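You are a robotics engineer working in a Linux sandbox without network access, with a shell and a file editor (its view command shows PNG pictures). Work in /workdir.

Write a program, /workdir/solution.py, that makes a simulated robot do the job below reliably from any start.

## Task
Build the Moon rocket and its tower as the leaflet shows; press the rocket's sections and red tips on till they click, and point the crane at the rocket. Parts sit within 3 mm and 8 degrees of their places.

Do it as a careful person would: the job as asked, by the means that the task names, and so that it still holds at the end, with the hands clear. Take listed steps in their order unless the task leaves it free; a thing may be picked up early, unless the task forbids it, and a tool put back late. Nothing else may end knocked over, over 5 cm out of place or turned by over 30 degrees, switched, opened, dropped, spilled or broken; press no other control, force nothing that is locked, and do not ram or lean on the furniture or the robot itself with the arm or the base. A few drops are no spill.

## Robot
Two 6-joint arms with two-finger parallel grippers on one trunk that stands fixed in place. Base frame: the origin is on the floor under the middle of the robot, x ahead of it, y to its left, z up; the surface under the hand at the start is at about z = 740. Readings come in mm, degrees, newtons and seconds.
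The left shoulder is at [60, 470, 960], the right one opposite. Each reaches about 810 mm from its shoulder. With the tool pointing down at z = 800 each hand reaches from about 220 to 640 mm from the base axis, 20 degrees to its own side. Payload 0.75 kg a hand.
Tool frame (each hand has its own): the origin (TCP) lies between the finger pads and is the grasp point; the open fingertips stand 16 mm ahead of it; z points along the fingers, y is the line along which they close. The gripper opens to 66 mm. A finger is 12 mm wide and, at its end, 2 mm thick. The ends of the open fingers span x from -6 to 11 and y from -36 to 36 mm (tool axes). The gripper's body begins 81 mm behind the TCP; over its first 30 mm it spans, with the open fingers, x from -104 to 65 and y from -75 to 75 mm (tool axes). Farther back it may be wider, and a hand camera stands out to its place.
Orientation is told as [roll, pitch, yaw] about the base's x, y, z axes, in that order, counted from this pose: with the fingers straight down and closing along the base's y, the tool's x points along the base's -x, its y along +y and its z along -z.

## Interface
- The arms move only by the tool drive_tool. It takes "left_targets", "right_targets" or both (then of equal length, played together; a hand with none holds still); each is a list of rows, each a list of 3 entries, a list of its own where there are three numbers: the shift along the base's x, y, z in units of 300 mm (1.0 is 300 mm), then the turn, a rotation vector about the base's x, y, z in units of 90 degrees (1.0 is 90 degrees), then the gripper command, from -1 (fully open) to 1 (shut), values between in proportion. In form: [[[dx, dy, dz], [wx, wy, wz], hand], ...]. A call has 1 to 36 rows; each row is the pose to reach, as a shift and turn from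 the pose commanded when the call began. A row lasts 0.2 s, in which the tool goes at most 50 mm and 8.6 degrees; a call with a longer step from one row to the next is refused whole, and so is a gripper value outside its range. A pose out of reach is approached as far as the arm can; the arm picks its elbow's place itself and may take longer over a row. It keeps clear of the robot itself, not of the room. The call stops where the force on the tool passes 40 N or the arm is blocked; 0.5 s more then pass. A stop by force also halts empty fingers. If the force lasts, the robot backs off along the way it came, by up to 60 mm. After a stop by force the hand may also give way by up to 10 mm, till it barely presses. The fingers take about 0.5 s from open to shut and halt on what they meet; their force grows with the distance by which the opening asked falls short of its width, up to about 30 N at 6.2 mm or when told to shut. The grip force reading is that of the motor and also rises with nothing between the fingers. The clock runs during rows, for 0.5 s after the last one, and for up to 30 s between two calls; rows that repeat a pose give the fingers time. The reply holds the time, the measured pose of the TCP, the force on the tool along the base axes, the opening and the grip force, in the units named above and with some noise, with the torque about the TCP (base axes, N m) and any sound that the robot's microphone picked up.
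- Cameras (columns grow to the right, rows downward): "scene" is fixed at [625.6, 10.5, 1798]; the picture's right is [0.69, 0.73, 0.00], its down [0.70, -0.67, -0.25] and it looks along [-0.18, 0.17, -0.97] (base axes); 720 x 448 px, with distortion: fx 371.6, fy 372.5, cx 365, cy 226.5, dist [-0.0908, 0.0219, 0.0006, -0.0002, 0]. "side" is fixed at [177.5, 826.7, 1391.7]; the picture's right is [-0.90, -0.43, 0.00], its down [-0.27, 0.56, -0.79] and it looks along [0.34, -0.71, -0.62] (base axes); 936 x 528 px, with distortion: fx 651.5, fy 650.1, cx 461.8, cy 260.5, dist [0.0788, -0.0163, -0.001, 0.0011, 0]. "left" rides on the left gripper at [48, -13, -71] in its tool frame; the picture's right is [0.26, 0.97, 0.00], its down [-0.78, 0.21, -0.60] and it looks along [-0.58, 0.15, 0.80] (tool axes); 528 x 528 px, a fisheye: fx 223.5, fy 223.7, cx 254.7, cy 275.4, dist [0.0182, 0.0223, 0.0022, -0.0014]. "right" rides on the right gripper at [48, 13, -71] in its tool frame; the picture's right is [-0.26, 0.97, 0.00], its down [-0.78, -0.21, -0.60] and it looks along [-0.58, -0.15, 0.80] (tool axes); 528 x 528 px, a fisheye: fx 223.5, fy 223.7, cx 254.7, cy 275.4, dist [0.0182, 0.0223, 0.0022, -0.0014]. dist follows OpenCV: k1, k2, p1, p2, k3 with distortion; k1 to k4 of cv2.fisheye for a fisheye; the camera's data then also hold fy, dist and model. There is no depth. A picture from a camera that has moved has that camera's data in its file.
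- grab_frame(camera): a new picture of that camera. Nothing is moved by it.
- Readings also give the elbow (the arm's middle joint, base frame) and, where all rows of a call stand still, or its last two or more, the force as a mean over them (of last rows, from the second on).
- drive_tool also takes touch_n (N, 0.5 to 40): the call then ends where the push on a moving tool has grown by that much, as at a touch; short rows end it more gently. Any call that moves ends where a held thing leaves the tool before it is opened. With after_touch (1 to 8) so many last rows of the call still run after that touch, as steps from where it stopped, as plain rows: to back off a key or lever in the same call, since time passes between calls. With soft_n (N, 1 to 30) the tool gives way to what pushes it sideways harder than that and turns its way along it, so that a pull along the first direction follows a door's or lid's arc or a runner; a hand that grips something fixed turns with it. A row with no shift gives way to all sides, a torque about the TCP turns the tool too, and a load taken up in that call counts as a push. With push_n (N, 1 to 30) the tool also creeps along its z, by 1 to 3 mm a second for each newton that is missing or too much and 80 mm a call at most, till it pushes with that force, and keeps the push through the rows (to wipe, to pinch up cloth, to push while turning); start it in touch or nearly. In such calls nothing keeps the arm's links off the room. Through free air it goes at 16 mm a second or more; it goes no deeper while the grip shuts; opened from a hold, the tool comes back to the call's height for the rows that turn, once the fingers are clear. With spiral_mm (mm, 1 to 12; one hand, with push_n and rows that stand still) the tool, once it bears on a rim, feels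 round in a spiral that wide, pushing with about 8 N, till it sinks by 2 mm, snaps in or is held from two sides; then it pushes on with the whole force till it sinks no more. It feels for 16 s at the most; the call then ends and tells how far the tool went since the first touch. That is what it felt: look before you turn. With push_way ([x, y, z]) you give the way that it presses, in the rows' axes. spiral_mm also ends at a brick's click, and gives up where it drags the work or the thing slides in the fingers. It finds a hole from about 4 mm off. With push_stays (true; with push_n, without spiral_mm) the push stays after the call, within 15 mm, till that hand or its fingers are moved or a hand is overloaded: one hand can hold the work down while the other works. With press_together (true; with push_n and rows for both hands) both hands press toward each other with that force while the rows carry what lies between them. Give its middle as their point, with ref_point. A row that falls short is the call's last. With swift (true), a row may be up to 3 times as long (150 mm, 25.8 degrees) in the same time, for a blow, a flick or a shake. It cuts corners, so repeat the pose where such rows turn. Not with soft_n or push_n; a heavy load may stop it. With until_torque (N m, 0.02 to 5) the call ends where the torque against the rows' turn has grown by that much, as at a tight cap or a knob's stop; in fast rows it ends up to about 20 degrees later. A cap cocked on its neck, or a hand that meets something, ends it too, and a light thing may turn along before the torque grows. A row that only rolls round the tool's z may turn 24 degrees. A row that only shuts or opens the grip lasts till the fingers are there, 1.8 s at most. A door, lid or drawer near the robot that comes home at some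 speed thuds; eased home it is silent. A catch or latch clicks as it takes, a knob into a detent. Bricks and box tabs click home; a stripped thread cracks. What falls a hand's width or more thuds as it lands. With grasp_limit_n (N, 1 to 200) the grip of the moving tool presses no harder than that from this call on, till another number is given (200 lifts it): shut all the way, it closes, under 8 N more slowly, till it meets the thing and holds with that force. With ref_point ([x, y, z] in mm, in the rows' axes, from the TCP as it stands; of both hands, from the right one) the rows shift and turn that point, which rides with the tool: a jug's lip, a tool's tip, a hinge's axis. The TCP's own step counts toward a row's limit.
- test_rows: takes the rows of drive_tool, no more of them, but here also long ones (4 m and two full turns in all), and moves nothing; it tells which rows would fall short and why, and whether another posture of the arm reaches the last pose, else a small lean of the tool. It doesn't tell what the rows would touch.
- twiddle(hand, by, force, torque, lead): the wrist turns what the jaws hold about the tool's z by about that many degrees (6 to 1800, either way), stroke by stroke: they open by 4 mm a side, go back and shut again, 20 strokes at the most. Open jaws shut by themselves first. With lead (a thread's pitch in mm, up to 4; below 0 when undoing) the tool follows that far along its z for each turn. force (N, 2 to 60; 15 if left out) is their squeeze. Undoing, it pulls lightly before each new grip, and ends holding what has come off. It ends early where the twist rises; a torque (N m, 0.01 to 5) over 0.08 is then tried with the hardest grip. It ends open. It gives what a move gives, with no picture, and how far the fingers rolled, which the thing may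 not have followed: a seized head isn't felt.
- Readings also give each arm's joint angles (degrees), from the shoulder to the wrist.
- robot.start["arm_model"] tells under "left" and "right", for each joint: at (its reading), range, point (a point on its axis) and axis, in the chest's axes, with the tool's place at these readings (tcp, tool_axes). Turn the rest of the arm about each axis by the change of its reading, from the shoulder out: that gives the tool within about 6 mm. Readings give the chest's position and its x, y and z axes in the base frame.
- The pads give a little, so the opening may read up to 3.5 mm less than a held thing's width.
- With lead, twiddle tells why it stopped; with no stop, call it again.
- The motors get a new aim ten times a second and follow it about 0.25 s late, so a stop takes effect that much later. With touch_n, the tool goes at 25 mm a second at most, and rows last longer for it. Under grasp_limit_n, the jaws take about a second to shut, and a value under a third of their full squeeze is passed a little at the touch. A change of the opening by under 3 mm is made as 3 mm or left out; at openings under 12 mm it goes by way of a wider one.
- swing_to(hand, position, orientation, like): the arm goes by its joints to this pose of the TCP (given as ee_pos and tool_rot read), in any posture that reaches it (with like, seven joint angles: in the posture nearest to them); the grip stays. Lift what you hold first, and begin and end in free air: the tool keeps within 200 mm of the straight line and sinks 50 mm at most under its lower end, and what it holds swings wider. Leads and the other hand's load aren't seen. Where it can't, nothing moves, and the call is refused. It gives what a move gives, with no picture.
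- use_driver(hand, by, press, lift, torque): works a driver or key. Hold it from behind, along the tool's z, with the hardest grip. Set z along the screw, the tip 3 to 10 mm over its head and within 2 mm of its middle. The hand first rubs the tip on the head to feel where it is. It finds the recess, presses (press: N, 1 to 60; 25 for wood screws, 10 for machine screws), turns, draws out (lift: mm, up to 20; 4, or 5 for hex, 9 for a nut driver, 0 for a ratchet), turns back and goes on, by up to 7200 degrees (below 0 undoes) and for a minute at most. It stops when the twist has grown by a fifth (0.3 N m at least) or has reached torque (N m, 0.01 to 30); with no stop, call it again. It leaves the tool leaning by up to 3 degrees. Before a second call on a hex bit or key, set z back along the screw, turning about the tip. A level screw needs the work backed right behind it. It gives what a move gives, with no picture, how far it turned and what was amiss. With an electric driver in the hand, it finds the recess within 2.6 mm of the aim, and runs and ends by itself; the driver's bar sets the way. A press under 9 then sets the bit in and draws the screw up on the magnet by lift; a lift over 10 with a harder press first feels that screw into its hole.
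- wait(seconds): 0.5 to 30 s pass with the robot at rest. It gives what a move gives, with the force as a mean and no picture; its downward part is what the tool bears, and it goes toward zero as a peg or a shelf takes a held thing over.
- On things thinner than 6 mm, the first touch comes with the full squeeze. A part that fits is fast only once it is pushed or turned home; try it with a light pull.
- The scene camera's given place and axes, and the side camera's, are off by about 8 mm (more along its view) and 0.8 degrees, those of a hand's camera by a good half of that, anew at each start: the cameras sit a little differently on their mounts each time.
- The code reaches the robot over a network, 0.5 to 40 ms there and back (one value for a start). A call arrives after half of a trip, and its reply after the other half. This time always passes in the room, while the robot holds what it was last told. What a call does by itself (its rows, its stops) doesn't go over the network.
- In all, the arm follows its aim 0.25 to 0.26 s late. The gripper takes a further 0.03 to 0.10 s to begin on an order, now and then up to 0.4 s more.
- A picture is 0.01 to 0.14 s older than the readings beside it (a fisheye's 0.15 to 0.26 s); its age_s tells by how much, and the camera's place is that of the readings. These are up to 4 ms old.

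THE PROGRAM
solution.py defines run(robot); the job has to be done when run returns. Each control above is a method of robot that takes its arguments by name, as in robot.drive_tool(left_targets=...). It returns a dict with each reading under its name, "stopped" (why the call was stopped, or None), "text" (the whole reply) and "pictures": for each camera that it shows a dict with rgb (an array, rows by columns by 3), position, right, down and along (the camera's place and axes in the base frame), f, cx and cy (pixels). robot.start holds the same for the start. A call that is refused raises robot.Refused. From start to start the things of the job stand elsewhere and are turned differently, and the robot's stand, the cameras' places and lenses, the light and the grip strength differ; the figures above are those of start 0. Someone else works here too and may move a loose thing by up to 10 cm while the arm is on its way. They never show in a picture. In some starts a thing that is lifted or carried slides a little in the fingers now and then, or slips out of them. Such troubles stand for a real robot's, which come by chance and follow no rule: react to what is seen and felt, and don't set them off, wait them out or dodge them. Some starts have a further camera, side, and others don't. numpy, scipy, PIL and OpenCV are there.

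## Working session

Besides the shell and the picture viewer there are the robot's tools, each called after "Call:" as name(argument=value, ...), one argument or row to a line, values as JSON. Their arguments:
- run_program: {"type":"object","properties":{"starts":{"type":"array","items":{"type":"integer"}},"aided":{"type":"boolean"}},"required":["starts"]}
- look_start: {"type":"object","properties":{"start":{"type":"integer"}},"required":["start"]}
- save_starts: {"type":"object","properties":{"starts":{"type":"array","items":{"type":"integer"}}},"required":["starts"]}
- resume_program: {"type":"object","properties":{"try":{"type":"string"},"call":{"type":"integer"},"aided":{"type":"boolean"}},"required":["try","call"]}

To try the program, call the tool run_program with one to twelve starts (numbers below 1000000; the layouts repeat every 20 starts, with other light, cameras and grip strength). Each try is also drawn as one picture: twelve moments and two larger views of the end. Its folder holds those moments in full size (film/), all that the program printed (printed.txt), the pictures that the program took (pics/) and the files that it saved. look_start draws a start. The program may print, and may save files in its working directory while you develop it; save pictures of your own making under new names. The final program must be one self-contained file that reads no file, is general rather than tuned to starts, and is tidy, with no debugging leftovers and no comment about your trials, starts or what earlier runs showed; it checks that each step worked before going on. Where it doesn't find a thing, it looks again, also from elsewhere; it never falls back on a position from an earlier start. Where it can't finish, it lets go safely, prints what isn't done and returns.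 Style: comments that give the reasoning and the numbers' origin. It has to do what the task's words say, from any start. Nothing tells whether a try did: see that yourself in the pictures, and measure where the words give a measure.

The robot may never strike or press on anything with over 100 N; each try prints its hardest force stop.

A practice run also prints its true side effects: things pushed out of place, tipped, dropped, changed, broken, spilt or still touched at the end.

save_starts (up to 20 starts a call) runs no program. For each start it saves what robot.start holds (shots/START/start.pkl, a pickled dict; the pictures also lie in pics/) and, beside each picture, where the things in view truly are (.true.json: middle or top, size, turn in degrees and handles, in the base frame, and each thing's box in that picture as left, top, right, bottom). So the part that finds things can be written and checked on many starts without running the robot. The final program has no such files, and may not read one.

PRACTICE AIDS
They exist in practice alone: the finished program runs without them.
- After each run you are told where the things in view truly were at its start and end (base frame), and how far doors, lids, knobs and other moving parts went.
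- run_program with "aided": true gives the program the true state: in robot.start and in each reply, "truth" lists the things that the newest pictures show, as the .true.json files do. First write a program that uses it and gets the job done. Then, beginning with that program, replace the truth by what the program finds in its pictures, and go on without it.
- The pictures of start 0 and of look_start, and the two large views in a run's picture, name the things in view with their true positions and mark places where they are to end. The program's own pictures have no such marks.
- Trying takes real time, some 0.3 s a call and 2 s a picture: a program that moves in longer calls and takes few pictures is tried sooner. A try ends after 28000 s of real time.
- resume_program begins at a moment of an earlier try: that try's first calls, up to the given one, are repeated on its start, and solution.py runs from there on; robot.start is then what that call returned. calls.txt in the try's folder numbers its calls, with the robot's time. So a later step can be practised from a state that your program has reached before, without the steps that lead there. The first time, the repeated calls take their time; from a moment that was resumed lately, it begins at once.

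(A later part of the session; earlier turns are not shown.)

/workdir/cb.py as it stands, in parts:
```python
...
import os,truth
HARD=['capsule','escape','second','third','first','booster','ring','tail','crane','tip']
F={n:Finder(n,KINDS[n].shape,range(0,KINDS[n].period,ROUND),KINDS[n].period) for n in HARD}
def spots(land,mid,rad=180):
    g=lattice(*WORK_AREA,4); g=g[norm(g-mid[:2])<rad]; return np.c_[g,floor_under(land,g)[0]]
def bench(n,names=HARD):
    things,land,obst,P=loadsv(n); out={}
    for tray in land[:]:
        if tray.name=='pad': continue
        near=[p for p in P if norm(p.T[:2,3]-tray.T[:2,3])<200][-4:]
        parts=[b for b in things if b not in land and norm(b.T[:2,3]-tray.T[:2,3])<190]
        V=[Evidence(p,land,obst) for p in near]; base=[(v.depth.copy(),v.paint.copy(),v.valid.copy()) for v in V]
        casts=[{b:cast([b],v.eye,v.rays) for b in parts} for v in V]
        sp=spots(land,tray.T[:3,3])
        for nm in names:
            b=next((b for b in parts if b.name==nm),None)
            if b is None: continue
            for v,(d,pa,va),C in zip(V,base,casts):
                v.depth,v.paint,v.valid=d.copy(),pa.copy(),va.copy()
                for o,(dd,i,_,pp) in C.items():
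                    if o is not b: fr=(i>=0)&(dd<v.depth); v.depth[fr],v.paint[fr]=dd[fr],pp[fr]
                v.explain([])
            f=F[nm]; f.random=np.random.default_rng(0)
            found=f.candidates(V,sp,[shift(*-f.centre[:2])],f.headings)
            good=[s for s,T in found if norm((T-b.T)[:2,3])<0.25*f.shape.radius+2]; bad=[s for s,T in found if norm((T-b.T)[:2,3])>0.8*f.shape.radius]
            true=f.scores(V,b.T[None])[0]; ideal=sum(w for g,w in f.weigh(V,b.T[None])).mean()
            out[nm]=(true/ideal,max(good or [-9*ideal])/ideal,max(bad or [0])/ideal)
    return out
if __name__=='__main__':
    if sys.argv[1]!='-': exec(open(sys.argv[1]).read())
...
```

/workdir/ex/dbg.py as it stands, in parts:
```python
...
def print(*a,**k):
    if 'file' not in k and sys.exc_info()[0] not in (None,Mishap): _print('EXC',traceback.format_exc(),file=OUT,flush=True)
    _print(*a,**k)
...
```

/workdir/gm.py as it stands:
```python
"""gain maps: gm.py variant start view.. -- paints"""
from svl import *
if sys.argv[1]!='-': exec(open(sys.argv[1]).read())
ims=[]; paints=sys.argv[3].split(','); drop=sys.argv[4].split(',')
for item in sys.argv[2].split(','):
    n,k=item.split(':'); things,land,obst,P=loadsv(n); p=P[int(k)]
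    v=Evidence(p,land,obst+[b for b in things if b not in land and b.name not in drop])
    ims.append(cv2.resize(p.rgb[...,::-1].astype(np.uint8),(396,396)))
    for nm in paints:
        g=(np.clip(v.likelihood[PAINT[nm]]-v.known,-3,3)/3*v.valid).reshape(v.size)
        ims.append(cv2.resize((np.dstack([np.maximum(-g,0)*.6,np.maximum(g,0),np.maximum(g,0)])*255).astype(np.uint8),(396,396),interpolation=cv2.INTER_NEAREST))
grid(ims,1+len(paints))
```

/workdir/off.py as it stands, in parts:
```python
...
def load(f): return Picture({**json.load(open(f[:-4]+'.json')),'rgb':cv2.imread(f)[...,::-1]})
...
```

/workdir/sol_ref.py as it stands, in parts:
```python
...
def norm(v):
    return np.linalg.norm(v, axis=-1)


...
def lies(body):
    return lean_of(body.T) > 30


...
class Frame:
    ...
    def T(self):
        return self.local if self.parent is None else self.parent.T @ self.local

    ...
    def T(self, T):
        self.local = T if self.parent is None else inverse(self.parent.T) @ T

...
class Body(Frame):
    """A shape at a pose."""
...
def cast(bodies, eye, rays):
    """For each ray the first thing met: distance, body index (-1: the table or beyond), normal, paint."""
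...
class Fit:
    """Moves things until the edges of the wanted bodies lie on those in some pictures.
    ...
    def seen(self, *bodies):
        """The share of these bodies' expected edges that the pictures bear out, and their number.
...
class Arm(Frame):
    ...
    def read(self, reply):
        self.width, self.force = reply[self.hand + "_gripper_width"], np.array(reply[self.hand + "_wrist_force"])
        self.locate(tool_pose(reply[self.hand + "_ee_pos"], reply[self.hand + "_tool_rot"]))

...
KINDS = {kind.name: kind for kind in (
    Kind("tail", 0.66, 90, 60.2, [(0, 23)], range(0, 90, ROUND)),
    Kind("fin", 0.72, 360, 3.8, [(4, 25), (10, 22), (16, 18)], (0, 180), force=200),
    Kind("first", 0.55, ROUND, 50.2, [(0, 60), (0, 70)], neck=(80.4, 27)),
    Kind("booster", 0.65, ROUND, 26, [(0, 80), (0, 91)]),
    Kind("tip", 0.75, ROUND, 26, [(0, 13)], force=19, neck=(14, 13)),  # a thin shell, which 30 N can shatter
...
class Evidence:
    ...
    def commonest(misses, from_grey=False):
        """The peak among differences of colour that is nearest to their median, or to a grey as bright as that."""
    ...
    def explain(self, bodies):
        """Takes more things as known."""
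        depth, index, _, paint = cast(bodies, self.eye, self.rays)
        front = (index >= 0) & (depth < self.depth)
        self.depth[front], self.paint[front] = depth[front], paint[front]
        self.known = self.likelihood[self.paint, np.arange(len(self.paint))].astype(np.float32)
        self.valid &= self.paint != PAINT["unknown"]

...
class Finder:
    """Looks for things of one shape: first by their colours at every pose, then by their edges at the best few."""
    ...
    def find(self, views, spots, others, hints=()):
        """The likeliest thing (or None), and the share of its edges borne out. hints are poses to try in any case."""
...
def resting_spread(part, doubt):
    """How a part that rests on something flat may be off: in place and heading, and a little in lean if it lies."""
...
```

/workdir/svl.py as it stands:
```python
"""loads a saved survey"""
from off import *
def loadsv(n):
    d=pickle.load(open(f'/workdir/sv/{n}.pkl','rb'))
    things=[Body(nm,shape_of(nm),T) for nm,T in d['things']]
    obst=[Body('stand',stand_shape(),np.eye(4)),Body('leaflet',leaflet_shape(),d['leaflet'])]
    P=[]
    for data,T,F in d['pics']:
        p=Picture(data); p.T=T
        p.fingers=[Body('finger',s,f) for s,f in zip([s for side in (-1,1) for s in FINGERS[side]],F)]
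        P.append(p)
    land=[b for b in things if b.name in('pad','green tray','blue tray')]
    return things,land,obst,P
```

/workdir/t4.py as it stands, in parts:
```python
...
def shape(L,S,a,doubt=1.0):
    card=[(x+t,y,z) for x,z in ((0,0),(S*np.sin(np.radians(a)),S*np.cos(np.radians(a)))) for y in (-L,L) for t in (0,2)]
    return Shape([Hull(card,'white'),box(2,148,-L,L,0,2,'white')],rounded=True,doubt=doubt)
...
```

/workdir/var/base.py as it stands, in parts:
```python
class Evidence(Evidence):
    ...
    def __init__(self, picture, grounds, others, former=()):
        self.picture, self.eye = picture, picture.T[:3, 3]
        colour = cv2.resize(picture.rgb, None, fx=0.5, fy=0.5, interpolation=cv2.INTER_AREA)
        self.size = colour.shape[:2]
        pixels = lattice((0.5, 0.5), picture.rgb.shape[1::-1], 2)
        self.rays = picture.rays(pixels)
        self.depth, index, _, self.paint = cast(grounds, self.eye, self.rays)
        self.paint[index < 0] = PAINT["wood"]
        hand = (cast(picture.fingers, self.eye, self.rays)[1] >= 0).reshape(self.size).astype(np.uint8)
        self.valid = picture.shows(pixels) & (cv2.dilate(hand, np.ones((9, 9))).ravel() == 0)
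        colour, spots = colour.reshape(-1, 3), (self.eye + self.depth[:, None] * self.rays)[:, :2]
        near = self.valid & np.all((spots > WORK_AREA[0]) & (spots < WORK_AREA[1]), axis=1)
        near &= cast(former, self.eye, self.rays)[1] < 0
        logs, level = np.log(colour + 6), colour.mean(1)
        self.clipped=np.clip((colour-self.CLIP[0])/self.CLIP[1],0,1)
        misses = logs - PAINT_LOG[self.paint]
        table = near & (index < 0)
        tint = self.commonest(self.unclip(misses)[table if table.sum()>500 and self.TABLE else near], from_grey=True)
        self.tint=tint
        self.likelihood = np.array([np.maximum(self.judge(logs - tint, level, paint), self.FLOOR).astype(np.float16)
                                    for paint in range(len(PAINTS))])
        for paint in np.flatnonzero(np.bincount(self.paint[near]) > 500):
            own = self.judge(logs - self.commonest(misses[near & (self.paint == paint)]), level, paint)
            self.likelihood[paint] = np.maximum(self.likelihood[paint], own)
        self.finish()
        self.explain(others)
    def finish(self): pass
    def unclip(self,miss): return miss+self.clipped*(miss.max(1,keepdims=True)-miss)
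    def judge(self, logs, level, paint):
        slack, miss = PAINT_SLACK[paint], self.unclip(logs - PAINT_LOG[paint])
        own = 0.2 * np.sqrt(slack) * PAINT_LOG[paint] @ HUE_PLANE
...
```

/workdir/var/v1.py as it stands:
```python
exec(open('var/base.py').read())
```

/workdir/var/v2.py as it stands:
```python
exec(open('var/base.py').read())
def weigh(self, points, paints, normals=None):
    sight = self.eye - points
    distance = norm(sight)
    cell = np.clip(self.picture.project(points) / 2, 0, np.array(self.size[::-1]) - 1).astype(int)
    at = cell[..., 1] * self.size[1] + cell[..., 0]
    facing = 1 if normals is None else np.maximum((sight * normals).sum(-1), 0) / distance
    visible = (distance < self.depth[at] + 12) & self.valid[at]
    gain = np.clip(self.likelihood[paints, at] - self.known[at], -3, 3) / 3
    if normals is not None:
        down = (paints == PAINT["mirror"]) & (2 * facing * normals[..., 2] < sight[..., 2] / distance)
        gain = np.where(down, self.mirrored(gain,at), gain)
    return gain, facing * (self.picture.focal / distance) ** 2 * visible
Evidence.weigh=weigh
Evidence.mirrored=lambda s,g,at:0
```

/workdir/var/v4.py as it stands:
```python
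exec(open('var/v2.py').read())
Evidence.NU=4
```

```bash
cd /workdir && export OMP_NUM_THREADS=1 && rm sv/104.pkl && echo "pass" > var/v0.py && sed -i 's/for nm in names:/for nm in names:/; s/b=next((b for b in parts if b.name==nm),None)/b=next((b for b in parts if b.name==nm and not lies(b)),None)/' cb.py && (python cb.py var/v0.py > cb0.txt & python cb.py var/v1.py > cb1.txt; wait); (python cb.py var/v2.py > cb2.txt & python cb.py var/v4.py > cb4.txt; wait); tail -n 10 cb0.txt cb1.txt cb2.txt cb4.txt
```

```text
==> cb0.txt <==
 capsule n46 true mean nan min nan | false mean nan max nan | margin mean nan, <0: 44 130018:-1.00 76:-1.00 2310:-1.00 105:-0.57
  escape n45 true mean nan min nan | false mean nan max nan | margin mean nan, <0: 0 33316:0.34 20015:0.36 75:0.39 83:0.39
  second n46 true mean nan min nan | false mean nan max nan | margin mean nan, <0: 7 76:-1.00 2310:-1.00 61207:-1.00 33316:-1.00
   third n46 true mean 0.30 min -0.39 | false mean 0.29 max 0.52 | margin mean -0.33, <0: 23 61207:-1.00 83:-1.00 76:-1.00 93:-1.00
   first n46 true mean 0.58 min 0.37 | false mean 0.18 max 0.50 | margin mean 0.43, <0: 0 106:0.22 98:0.22 99:0.23 77704:0.23
 booster n46 true mean 0.22 min 0.02 | false mean 0.12 max 0.48 | margin mean 0.06, <0: 8 7712:-1.00 90:-1.00 73:-1.00 91:-1.00
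    ring n46 true mean 0.73 min 0.24 | false mean 0.04 max 0.34 | margin mean 0.70, <0: 1 76:-0.09 130018:0.28 61207:0.45 2310:0.45
    tail n46 true mean 0.64 min 0.56 | false mean 0.15 max 0.39 | margin mean 0.48, <0: 1 90:-1.00 79:0.18 99:0.23 140019:0.25
   crane n46 true mean nan min nan | false mean nan max nan | margin mean nan, <0: 0 20015:0.11 76:0.12 2310:0.14 33316:0.20
     tip n46 true mean 0.86 min 0.80 | false mean 0.01 max 0.06 | margin mean 0.89, <0: 0 107:0.82 33316:0.82 93:0.83 61207:0.84

==> cb1.txt <==
 capsule n46 true mean nan min nan | false mean nan max nan | margin mean nan, <0: 35 87:-0.35 130018:-0.34 83:-0.32 77:-0.18
  escape n45 true mean nan min nan | false mean nan max nan | margin mean nan, <0: 1 2310:-0.02 76:0.02 33316:0.25 61207:0.30
  second n46 true mean nan min nan | false mean nan max nan | margin mean nan, <0: 0 87:0.22 33316:0.24 97:0.27 74:0.28
   third n46 true mean 0.43 min 0.27 | false mean 0.34 max 0.63 | margin mean -0.04, <0: 13 105:-1.00 83:-1.00 93:-1.00 90:-1.00
   first n46 true mean 0.43 min 0.10 | false mean 0.05 max 0.40 | margin mean 0.38, <0: 1 75:-1.00 96:0.00 83:0.10 99:0.19
 booster n46 true mean 0.17 min -0.40 | false mean 0.10 max 0.44 | margin mean 0.04, <0: 10 1009:-1.00 4511:-1.00 2310:-1.00 83:-1.00
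    ring n46 true mean 0.79 min 0.51 | false mean 0.06 max 0.14 | margin mean 0.75, <0: 0 33316:0.49 83:0.58 12314:0.61 92:0.63
    tail n46 true mean 0.53 min 0.18 | false mean 0.10 max 0.34 | margin mean 0.45, <0: 0 96:0.20 99:0.22 79:0.22 89:0.22
   crane n46 true mean nan min nan | false mean nan max nan | margin mean nan, <0: 0 95:0.28 74:0.37 81:0.40 103:0.41
     tip n46 true mean 0.85 min 0.80 | false mean 0.01 max 0.07 | margin mean 0.89, <0: 0 107:0.80 61207:0.83 33316:0.84 91:0.85

==> cb2.txt <==
 capsule n46 true mean nan min nan | false mean nan max nan | margin mean nan, <0: 1 130018:-0.02 87:0.03 76:0.05 83:0.05
  escape n45 true mean nan min nan | false mean nan max nan | margin mean nan, <0: 1 2310:-0.02 76:0.02 33316:0.25 61207:0.30
  second n46 true mean nan min nan | false mean nan max nan | margin mean nan, <0: 0 87:0.22 33316:0.24 97:0.27 74:0.28
   third n46 true mean 0.43 min 0.27 | false mean 0.34 max 0.63 | margin mean -0.04, <0: 13 105:-1.00 83:-1.00 93:-1.00 90:-1.00
   first n46 true mean 0.42 min 0.09 | false mean 0.05 max 0.38 | margin mean 0.36, <0: 1 75:-1.00 96:0.00 83:0.09 99:0.15
 booster n46 true mean 0.23 min -0.35 | false mean 0.06 max 0.44 | margin mean 0.21, <0: 6 83:-1.00 93:-0.07 1009:-0.06 107:-0.02
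    ring n46 true mean 0.79 min 0.51 | false mean 0.06 max 0.14 | margin mean 0.75, <0: 0 33316:0.49 83:0.58 12314:0.61 92:0.63
    tail n46 true mean 0.61 min 0.30 | false mean 0.01 max 0.08 | margin mean 0.61, <0: 0 96:0.29 89:0.43 74:0.43 83:0.44
   crane n46 true mean nan min nan | false mean nan max nan | margin mean nan, <0: 0 95:0.28 74:0.37 81:0.40 103:0.41
     tip n46 true mean 0.85 min 0.80 | false mean 0.01 max 0.07 | margin mean 0.89, <0: 0 107:0.80 61207:0.83 33316:0.84 91:0.85

==> cb4.txt <==
 capsule n46 true mean nan min nan | false mean inf max inf | margin mean nan, <0: 0 83:0.04 87:0.06 130018:0.07 105:0.08
  escape n45 true mean nan min nan | false mean nan max nan | margin mean nan, <0: 0 2310:0.06 76:0.23 33316:0.33 77704:0.33
  second n46 true mean nan min nan | false mean nan max nan | margin mean nan, <0: 0 33316:0.21 87:0.22 97:0.27 83:0.36
   third n46 true mean 0.45 min 0.26 | false mean 0.34 max 0.62 | margin mean 0.03, <0: 11 105:-1.00 93:-1.00 82:-1.00 87:-1.00
   first n46 true mean 0.42 min 0.09 | false mean 0.10 max 0.48 | margin mean 0.36, <0: 0 96:0.00 83:0.09 107:0.14 86:0.18
 booster n46 true mean 0.22 min -0.38 | false mean 0.06 max 0.49 | margin mean 0.18, <0: 6 83:-1.00 73:-1.00 1009:-0.10 93:-0.07
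    ring n46 true mean 0.66 min 0.49 | false mean 0.05 max 0.12 | margin mean 0.62, <0: 0 83:0.42 33316:0.47 12314:0.49 92:0.50
    tail n46 true mean 0.61 min 0.31 | false mean 0.01 max 0.10 | margin mean 0.61, <0: 0 96:0.30 83:0.43 89:0.44 74:0.45
   crane n46 true mean nan min nan | false mean nan max nan | margin mean nan, <0: 0 95:0.32 81:0.41 76:0.43 103:0.44
     tip n46 true mean 0.83 min 0.77 | false mean 0.01 max 0.06 | margin mean 0.87, <0: 0 107:0.79 61207:0.82 33316:0.82 77704:0.83/workdir/cb.py:29: RuntimeWarning: invalid value encountered in scalar divide
  out[nm]=(true/ideal,max(good or [-9*ideal])/ideal,max(bad or [0])/ideal)
/workdir/cb.py:29: RuntimeWarning: invalid value encountered in scalar divide
  out[nm]=(true/ideal,max(good or [-9*ideal])/ideal,max(bad or [0])/ideal)
/workdir/cb.py:29: RuntimeWarning: invalid value encountered in scalar divide
  out[nm]=(true/ideal,max(good or [-9*ideal])/ideal,max(bad or [0])/ideal)
/workdir/cb.py:29: RuntimeWarning: invalid value encountered in scalar divide
  out[nm]=(true/ideal,max(good or [-9*ideal])/ideal,max(bad or [0])/ideal)
/workdir/cb.py:29: RuntimeWarning: divide by zero encountered in scalar divide
  out[nm]=(true/ideal,max(good or [-9*ideal])/ideal,max(bad or [0])/ideal)
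```

```bash
cd /workdir && export OMP_NUM_THREADS=1 && mv sv/89.pkl old/89.pkl && python - <<'E'
import pickle
R=pickle.load(open('cb_v2.pkl','rb')); R0=pickle.load(open('cb_v0.pkl','rb'))
for nm in ('booster','first','third'):
    X=sorted((r[nm][0],n) for n,r in R.items() if nm in r)[:8]; print(nm,[(n,round(x,2),round(R0[n][nm][0],2)) for x,n in X])
E
python gm.py var/v2.py 83:4,83:3,83:10 white,black,mirror booster,first,third
```

```text
booster [('83', np.float64(-0.35), np.float64(0.16)), ('73', np.float64(-0.05), np.float64(0.02)), ('107', np.float64(-0.02), np.float64(0.2)), ('101', np.float64(0.03), np.float64(0.04)), ('130018', np.float64(0.08), np.float64(0.16)), ('98', np.float64(0.1), np.float64(0.2)), ('9913', np.float64(0.13), np.float64(0.12)), ('76', np.float64(0.14), np.float64(0.18))]
first [('96', np.float64(0.09), np.float64(0.49)), ('83', np.float64(0.1), np.float64(0.37)), ('89', np.float64(0.25), np.float64(0.61)), ('82', np.float64(0.29), np.float64(0.56)), ('97', np.float64(0.31), np.float64(0.61)), ('74', np.float64(0.32), np.float64(0.53)), ('1009', np.float64(0.33), np.float64(0.63)), ('87', np.float64(0.36), np.float64(0.59))]
third [('83', np.float64(0.27), np.float64(0.2)), ('93', np.float64(0.27), np.float64(0.26)), ('87', np.float64(0.28), np.float64(0.18)), ('45617', np.float64(0.29), np.float64(0.26)), ('77', np.float64(0.3), np.float64(0.25)), ('90', np.float64(0.3), np.float64(0.28)), ('105', np.float64(0.31), np.float64(0.01)), ('82', np.float64(0.32), np.float64(0.31))]
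```

View /workdir/v/a.png

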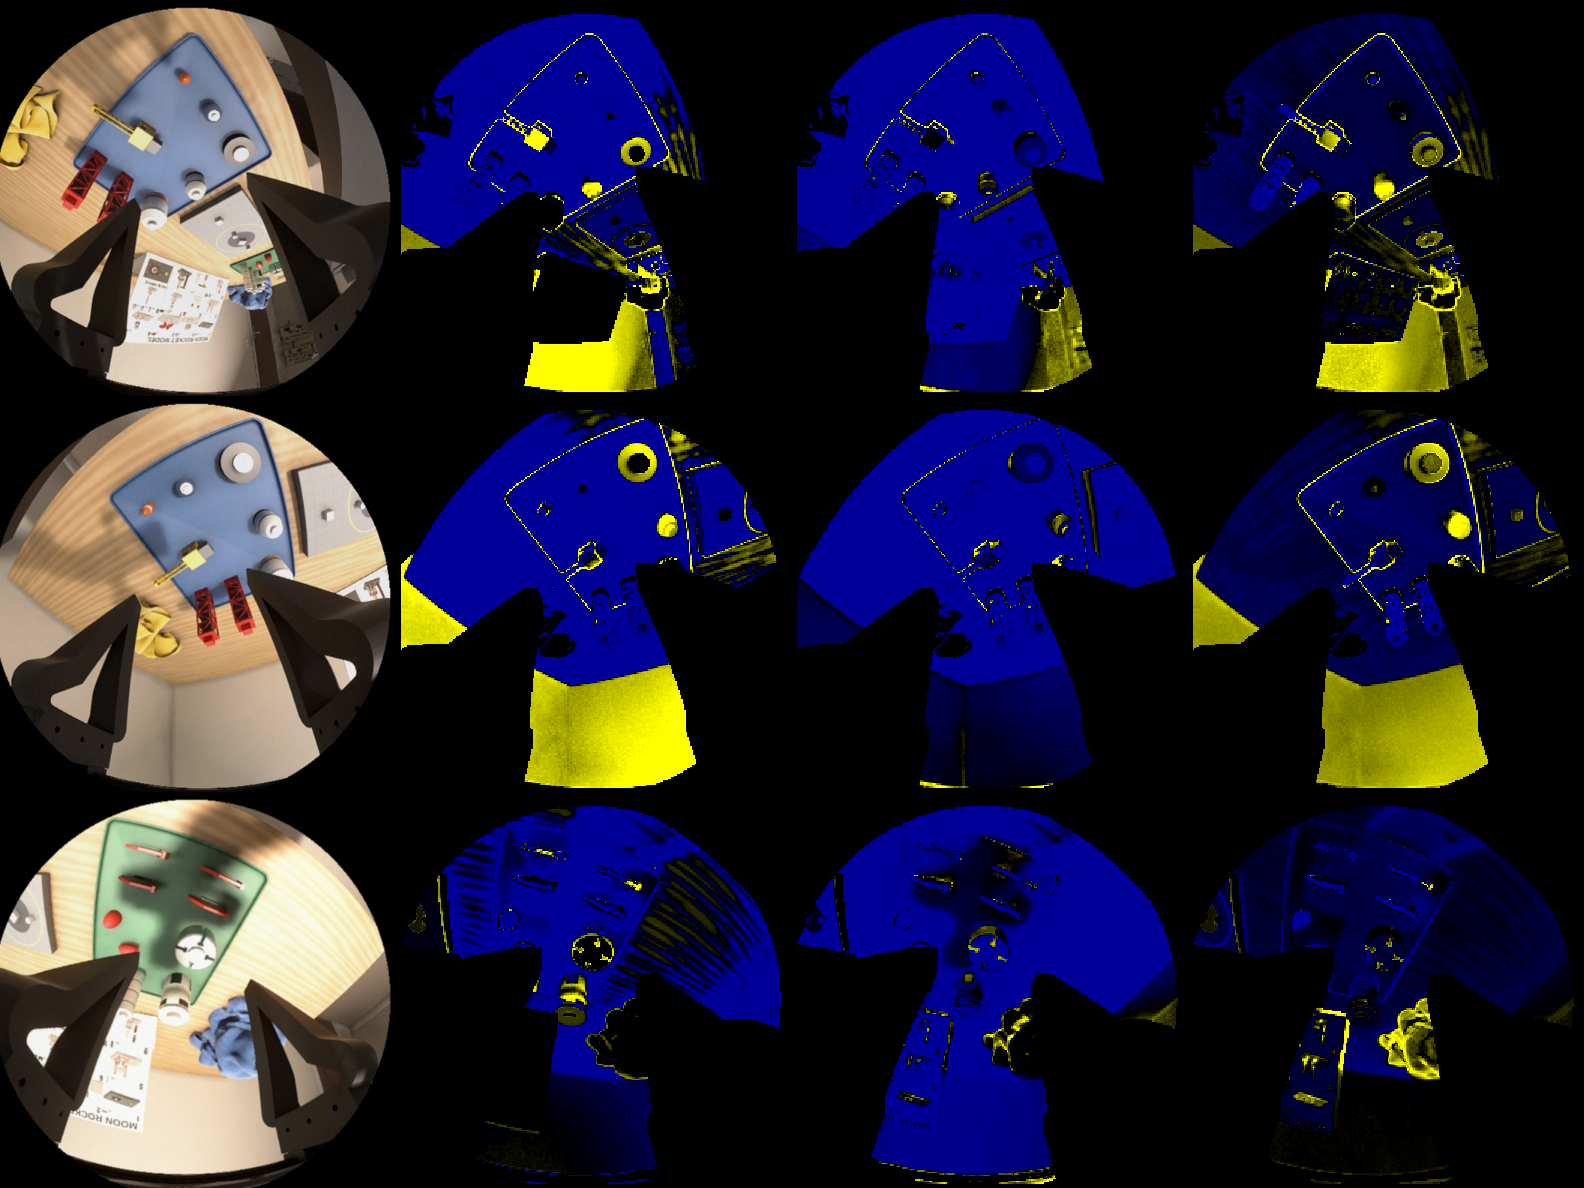

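```bash
cd /workdir && export OMP_NUM_THREADS=1 && python - <<'E'
s=open('var/base.py').read()
s=s.replace("""        tint = self.commonest(self.unclip(misses)[table if table.sum()>500 and self.TABLE else near], from_grey=True)
""","""        tint = self.find_tint(misses,near,table,colour)
""").replace("self.commonest(misses[near & (self.paint == paint)])","self.commonest((self.unclip(misses) if self.OWN else misses)[near & (self.paint == paint)])").replace("    def finish(self): pass\n","""    def finish(self): pass
    OWN=False
    def find_tint(self,misses,near,table,colour): return self.commonest(self.unclip(misses)[table if table.sum()>500 and self.TABLE else near], from_grey=True)
""")
open('var/base.py','w').write(s)
s=open('cb.py').read()
s=s.replace("if o is not b: fr=(i>=0)&(dd<v.depth); v.depth[fr],v.paint[fr]=dd[fr],pp[fr]","if o is not b: fr=(i>=0)&(dd<v.depth); v.depth[fr],v.paint[fr]=dd[fr],pp[fr]; v.valid&=~fr|(not getattr(v,'SKIP',0))")
s=s.replace("sp=spots(land,tray.T[:3,3])","sp=spots(land,tray.T[:3,3]); sp=on_table(V,sp)").replace("def bench(","on_table=lambda V,sp:sp\ndef bench(").replace("HARD=['capsule','escape','second','third','first','booster','ring','tail','crane','tip']","HARD=['capsule','escape','second','third','first','booster','ring','tail']")
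open('cb.py','w').write(s)
E
cat > var/v5.py <<'E'
exec(open('var/v2.py').read())
Evidence.OWN=True; Evidence.SKIP=True
def ft(self,misses,near,table,colour):
    tint=self.commonest(misses[table&(colour.max(1)<230)],from_grey=True)
    return tint-tint.mean()+np.median(misses[near])
Evidence.find_tint=ft
E
cat > var/v6.py <<'E'
exec(open('var/v5.py').read())
Evidence.NU=4
E
(python cb.py var/v5.py > cb5.txt & python cb.py var/v6.py > cb6.txt; wait); tail -n 10 cb5.txt cb6.txt
```

```text
==> cb5.txt <==
 capsule n45 true mean 0.30 min 0.21 | false mean 0.06 max 0.09 | margin mean 0.27, <0: 0 130018:0.15 76:0.16 33316:0.20 2310:0.21
  escape n44 true mean 0.40 min 0.14 | false mean 0.02 max 0.42 | margin mean 0.42, <0: 1 2310:-0.04 76:0.03 77704:0.28 61207:0.29
  second n45 true mean 0.55 min 0.33 | false mean -0.02 max 0.41 | margin mean 0.61, <0: 0 83:0.08 140019:0.23 74:0.24 97:0.26
   third n45 true mean 0.40 min 0.27 | false mean 0.06 max 0.40 | margin mean -0.00, <0: 15 33316:-1.00 103:-1.00 82:-1.00 130018:-1.00
   first n45 true mean 0.42 min 0.12 | false mean 0.08 max 0.41 | margin mean 0.23, <0: 5 95:-1.00 106:-1.00 130018:-1.00 79:-1.00
 booster n45 true mean 0.35 min -0.32 | false mean 0.14 max 0.80 | margin mean 0.23, <0: 5 83:-1.00 107:-1.00 20015:-0.31 1009:-0.24
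    ring n45 true mean 0.82 min 0.57 | false mean -0.01 max 0.01 | margin mean 0.83, <0: 0 33316:0.65 76:0.66 12314:0.75 78:0.75
    tail n45 true mean 0.65 min 0.41 | false mean 0.01 max 0.36 | margin mean 0.65, <0: 0 1009:0.30 83:0.40 130018:0.46 107:0.49

==> cb6.txt <==
 capsule n45 true mean 0.30 min 0.23 | false mean 0.05 max 0.10 | margin mean 0.27, <0: 0 130018:0.15 76:0.18 2310:0.20 83:0.22
  escape n44 true mean 0.43 min 0.16 | false mean 0.02 max 0.36 | margin mean 0.45, <0: 0 2310:0.05 76:0.08 33316:0.32 61207:0.33
  second n45 true mean 0.55 min 0.33 | false mean -0.06 max 0.32 | margin mean 0.64, <0: 0 97:0.26 33316:0.30 83:0.31 130018:0.32
   third n45 true mean 0.42 min 0.25 | false mean 0.06 max 0.38 | margin mean 0.28, <0: 6 82:-1.00 103:-1.00 93:-1.00 90:-1.00
   first n45 true mean 0.44 min 0.16 | false mean 0.09 max 0.48 | margin mean 0.30, <0: 3 95:-1.00 130018:-1.00 79:-1.00 99:0.12
 booster n45 true mean 0.37 min -0.34 | false mean 0.15 max 0.79 | margin mean 0.24, <0: 5 83:-1.00 107:-1.00 1009:-0.22 93:-0.13
    ring n45 true mean 0.70 min 0.54 | false mean -0.01 max 0.00 | margin mean 0.72, <0: 0 33316:0.59 12314:0.61 76:0.62 92:0.64
    tail n45 true mean 0.63 min 0.38 | false mean 0.02 max 0.38 | margin mean 0.61, <0: 0 1009:0.26 83:0.37 107:0.46 130018:0.46
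```

```bash
cd /workdir && export OMP_NUM_THREADS=1 && sed -i "s/            true=f.scores(V,b.T\[None\])\[0\]/            if VERB: print(n,nm,b.T[:3,3],[(round(s,3),(T-b.T)[:2,3].round()) for s,T in found],'true',f.scores(V,b.T[None]))\n&/; s/^def bench(/VERB=False\ndef bench(/" cb.py && python - <<'E'
import sys; sys.argv=['x']
exec(open('cb.py').read().split("if __name__")[0]); exec(open('var/v6.py').read()); VERB=True
for n,nm in (('82','third'),('103','third'),('95','first'),('83','booster'),('107','booster'),('1009','booster'),('2310','escape')): bench(n,[nm])
E
python gm.py var/v6.py 83:8,83:9,83:11,107:3 white,mirror,wood booster,first,third
```

```text
82 third [ 391.91 -145.54  744.  ] [(np.float64(0.251), array([ 8., 10.])), (np.float64(0.014), array([ -13., -119.])), (np.float64(0.117), array([15., 24.])), (np.float64(0.0), array([-91., -12.]))] true [0.19]
103 third [ 385.99 -249.94  744.  ] [(np.float64(0.237), array([7., 7.])), (np.float64(0.011), array([115.,  12.])), (np.float64(0.011), array([116.,  11.])), (np.float64(-0.024), array([15., 30.]))] true [0.18]
95 first [516.26 304.63 744.  ] [(np.float64(0.292), array([15.,  2.])), (np.float64(0.228), array([32.,  4.])), (np.float64(0.097), array([63., -5.])), (np.float64(-0.006), array([ 87., -99.]))] true [0.23]
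83 booster [477.47 168.84 744.  ] [(np.float64(0.018), array([-62., 197.])), (np.float64(0.021), array([-32., 261.])), (np.float64(0.0), array([-187.,  -40.])), (np.float64(-0.005), array([ 74., 116.]))] true [-0.03]
107 booster [530.64 163.5  744.  ] [(np.float64(0.003), array([-19., 139.])), (np.float64(0.0), array([ 74., 130.])), (np.float64(0.0), array([45., 46.])), (np.float64(-0.038), array([-13., -78.]))] true [-0.14]
1009 booster [517.67 262.57 744.  ] [(np.float64(0.367), array([-276.,  102.])), (np.float64(0.267), array([ 8., -2.])), (np.float64(0.168), array([ 35., -16.])), (np.float64(0.289), array([-277.,   72.]))] true [0.22]
2310 escape [ 366.99 -241.63  744.  ] [(np.float64(0.201), array([-0., -0.])), (np.float64(0.178), array([167., -98.])), (np.float64(-0.035), array([ 133., -111.])), (np.float64(-0.017), array([230., -10.]))] true [0.2]
```

View /workdir/v/a.png

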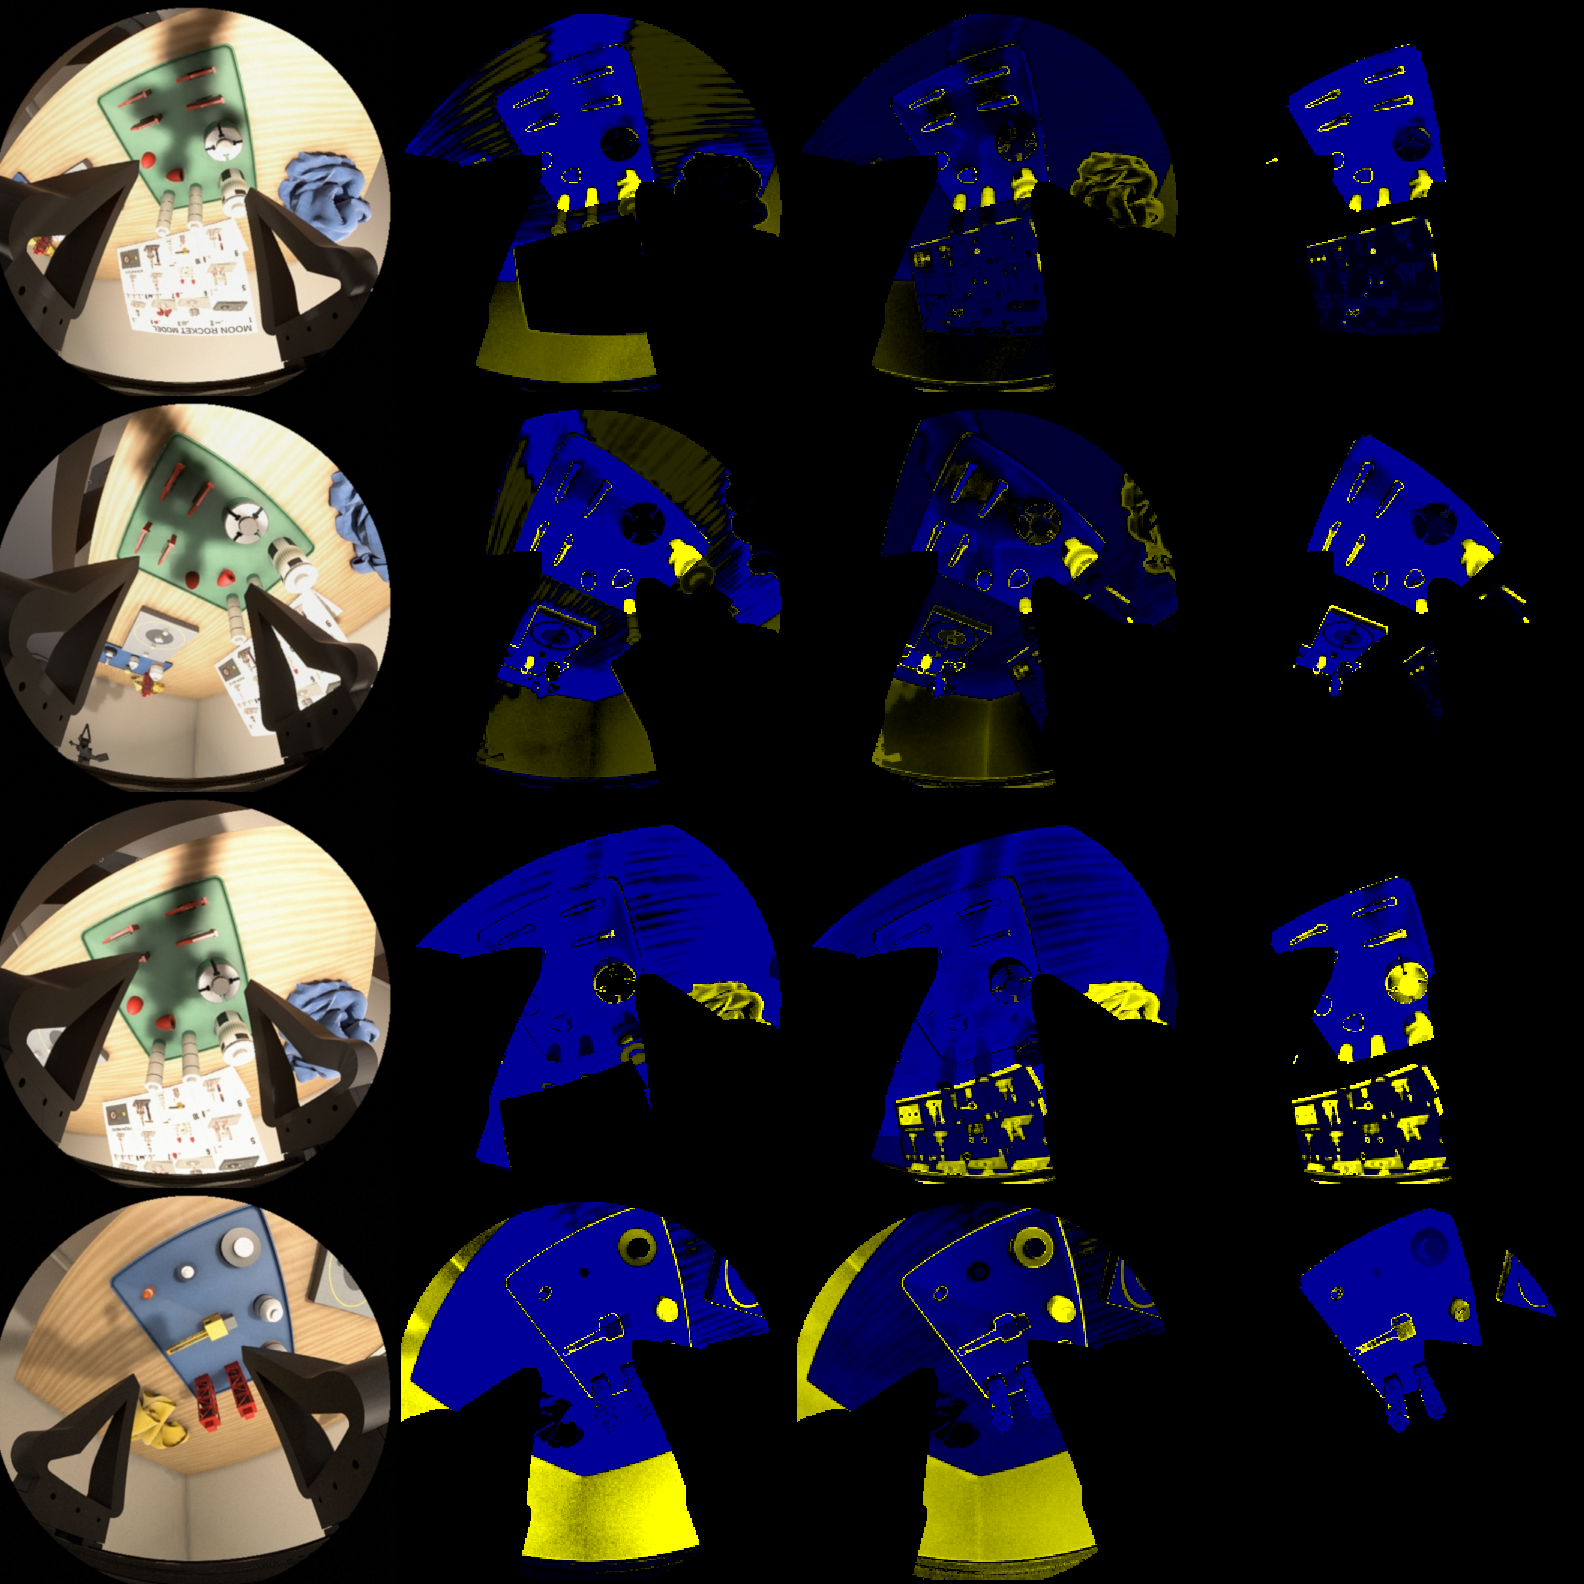

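```bash
cd /workdir && export OMP_NUM_THREADS=1 && sed -i 's/<0.25\*f.shape.radius+2\]/<0.5*f.shape.radius]/' cb.py && cat > var/v7.py <<'E'
exec(open('var/v5.py').read())
Evidence.find_tint=lambda s,misses,near,table,colour: np.median(misses[near])
E
cat > var/v8.py <<'E'
exec(open('var/v7.py').read())
Evidence.NU=4
E
(python cb.py var/v7.py > cb7.txt & python cb.py var/v8.py > cb8.txt; wait); tail -n 10 cb7.txt cb8.txt
```

```text
==> cb7.txt <==
 capsule n45 true mean 0.31 min 0.22 | false mean 0.05 max 0.07 | margin mean 0.28, <0: 0 76:0.16 130018:0.20 33316:0.20 94:0.23
  escape n44 true mean 0.38 min 0.19 | false mean 0.03 max 0.48 | margin mean 0.39, <0: 0 2310:0.01 76:0.07 77704:0.17 33316:0.27
  second n45 true mean 0.58 min 0.24 | false mean -0.03 max 0.41 | margin mean 0.62, <0: 1 82:-1.00 81:0.07 74:0.21 33316:0.24
   third n45 true mean 0.46 min 0.14 | false mean 0.04 max 0.41 | margin mean 0.47, <0: 2 82:-1.00 74:-1.00 100:0.14 81:0.15
   first n45 true mean 0.45 min 0.09 | false mean 0.08 max 0.38 | margin mean 0.41, <0: 1 81:-0.05 96:0.05 86:0.08 101:0.12
 booster n45 true mean 0.35 min -0.02 | false mean 0.16 max 0.82 | margin mean 0.24, <0: 5 1009:-0.24 83:-0.17 93:-0.11 81:-0.08
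    ring n45 true mean 0.83 min 0.55 | false mean -0.00 max 0.01 | margin mean 0.84, <0: 0 33316:0.62 76:0.64 82:0.72 130018:0.73
    tail n45 true mean 0.65 min 0.37 | false mean 0.02 max 0.38 | margin mean 0.63, <0: 0 81:0.26 1009:0.28 94:0.39 86:0.45

==> cb8.txt <==
 capsule n45 true mean 0.31 min 0.24 | false mean 0.05 max 0.07 | margin mean 0.28, <0: 0 76:0.19 130018:0.21 94:0.24 33316:0.24
  escape n44 true mean 0.41 min 0.21 | false mean 0.02 max 0.46 | margin mean 0.42, <0: 0 2310:0.06 77704:0.19 76:0.24 33316:0.28
  second n45 true mean 0.58 min 0.29 | false mean -0.05 max 0.39 | margin mean 0.63, <0: 1 82:-1.00 33316:0.22 74:0.23 87:0.25
   third n45 true mean 0.48 min 0.14 | false mean 0.05 max 0.42 | margin mean 0.48, <0: 2 94:-1.00 82:-1.00 33316:0.12 81:0.15
   first n45 true mean 0.45 min 0.10 | false mean 0.11 max 0.40 | margin mean 0.38, <0: 1 81:-0.09 96:0.00 86:0.07 101:0.10
 booster n45 true mean 0.36 min -0.07 | false mean 0.16 max 0.80 | margin mean 0.25, <0: 8 83:-0.29 1009:-0.20 81:-0.13 93:-0.13
    ring n45 true mean 0.71 min 0.55 | false mean -0.00 max 0.01 | margin mean 0.72, <0: 0 82:0.57 76:0.59 130018:0.59 12314:0.60
    tail n45 true mean 0.61 min 0.28 | false mean 0.02 max 0.39 | margin mean 0.59, <0: 0 81:0.17 1009:0.23 94:0.26 86:0.30
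```

```bash
cd /workdir && export OMP_NUM_THREADS=1 && cat > fb.py <<'E'
"""full re-find benchmark: each part taken out in turn and searched for on all spots near its tray. fb.py variant.py half"""
exec(open('/workdir/cb.py').read().split("if __name__")[0])
def full(n,names):
    things,land,obst,P=loadsv(n); out={}
    for tray in land[:]:
        if tray.name=='pad': continue
        near=[p for p in P if norm(p.T[:2,3]-tray.T[:2,3])<200][-4:]
        parts=[b for b in things if b not in land and norm(b.T[:2,3]-tray.T[:2,3])<190]
        V=[Evidence(p,land,obst) for p in near]; base=[(v.depth.copy(),v.paint.copy(),v.valid.copy()) for v in V]
        casts=[{b:cast([b],v.eye,v.rays) for b in parts} for v in V]
        sp=spots(land,tray.T[:3,3])
        for nm in names:
            b=next((b for b in parts if b.name==nm and not lies(b)),None)
            if b is None: continue
            for v,(d,pa,va),C in zip(V,base,casts):
                v.depth,v.paint,v.valid=d.copy(),pa.copy(),va.copy()
                for o,(dd,i,_,pp) in C.items():
                    if o is not b: fr=(i>=0)&(dd<v.depth); v.depth[fr],v.paint[fr]=dd[fr],pp[fr]; v.valid&=~fr|(not getattr(v,'SKIP',0))
                v.explain([])
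            f=F[nm]; f.random=np.random.default_rng(0); t=time.process_time()
            p,share=f.find(V,sp,[x for x in things if x is not b])
            out[nm]=(share,norm((p.T-b.T)[:3,3]) if p else 999,time.process_time()-t)
    return out
if __name__=='__main__':
    exec(open(sys.argv[1]).read()); names=sys.argv[2].split(',')
    N=sys.argv[3:] or sorted(f[:-4] for f in os.listdir('sv'))
    R={n:full(n,names) for n in N}
    for nm in names:
        X=[(n,*r[nm]) for n,r in R.items() if nm in r]
        print('%8s n%d sure %d, right %d, cpu %.1f'%(nm,len(X),sum(e<3 and s>=KINDS[nm].sure for _,s,e,_ in X),sum(e<3 for _,s,e,_ in X),np.mean([x[3] for x in X])),*['%s:%.2f/%.0f'%x[:3] for x in X if x[2]>=3 or x[1]<KINDS[nm].sure])
E
(python fb.py var/v0.py capsule,escape,second,third,first,booster > fb0.txt & python fb.py var/v7.py capsule,escape,second,third,first,booster > fb7.txt; wait); cat fb0.txt fb7.txt
```

```text
 capsule n45 sure 42, right 42, cpu 0.5 130018:0.00/999 2310:0.31/135 76:0.26/89
  escape n44 sure 44, right 44, cpu 0.7
  second n45 sure 38, right 38, cpu 1.2 130018:0.17/254 2310:0.12/289 33316:0.28/69 61207:0.05/280 76:0.14/264 78:0.32/43 87:0.49/37
   third n45 sure 33, right 33, cpu 0.8 105:0.16/202 130018:0.20/201 20015:0.46/32 2310:0.18/158 33316:0.29/12 45617:0.54/28 61207:0.06/127 76:0.19/157 82:0.54/25 83:0.53/25 87:0.37/12 93:0.40/36
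   first n45 sure 45, right 45, cpu 1.0
 booster n45 sure 37, right 37, cpu 0.5 103:0.52/9 2310:0.62/10 73:0.64/9 74:0.54/13 75:0.65/10 7712:0.54/11 90:0.64/10 93:0.69/60
 capsule n45 sure 45, right 45, cpu 0.2
  escape n44 sure 44, right 44, cpu 0.7
  second n45 sure 44, right 44, cpu 1.0 82:0.52/37
   third n45 sure 41, right 41, cpu 0.5 74:0.37/13 81:0.57/28 82:0.53/26 93:0.33/9
   first n45 sure 45, right 45, cpu 1.1
 booster n45 sure 43, right 43, cpu 0.5 81:0.61/11 93:0.70/60
```

```bash
cd /workdir && export OMP_NUM_THREADS=1 && cat > var/v9.py <<'E'
exec(open('var/v7.py').read())
def verify(self, views, T, others):
    body, clearness = Body(self.name, self.shape, T), [weight.sum() for _, weight in self.weigh(views, T[None])]
    pictures = [views[k].picture for k in np.argsort(clearness)[-4:]]
    free = {body: resting_spread(body, 0.08 * self.shape.radius + 3)}
    reach, guesses = ((26, 9, 3), 1500) if self.shape.radius > 200 else ((16, 5, 3), 400)
    share, count = Fit(pictures, others + [body], [body], free, reach=reach, guesses=guesses).seen(body)
    return body, share * count / (count + 10)
Finder.verify=verify
E
cat > var/v10.py <<'E'
exec(open('var/v9.py').read())
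Evidence.NU=4
E
(python fb.py var/v9.py capsule,escape,second,third,first,booster > fb9.txt & python fb.py var/v10.py capsule,escape,second,third,first,booster > fb10.txt; wait); cat fb9.txt fb10.txt; python gm.py var/v7.py 82:4,82:3,81:10,81:4 white,black,blue booster,first,third,second
```

```text
 capsule n45 sure 45, right 45, cpu 0.2
  escape n44 sure 44, right 44, cpu 0.6
  second n45 sure 45, right 45, cpu 0.9
   third n45 sure 45, right 45, cpu 0.4
   first n45 sure 45, right 45, cpu 1.0
 booster n45 sure 44, right 44, cpu 0.4 93:0.69/60
 capsule n45 sure 45, right 45, cpu 0.2
  escape n44 sure 44, right 44, cpu 0.6
  second n45 sure 45, right 45, cpu 0.9
   third n45 sure 45, right 45, cpu 0.4
   first n45 sure 45, right 45, cpu 1.0
 booster n45 sure 43, right 43, cpu 0.5 107:0.39/88 93:0.69/60
```

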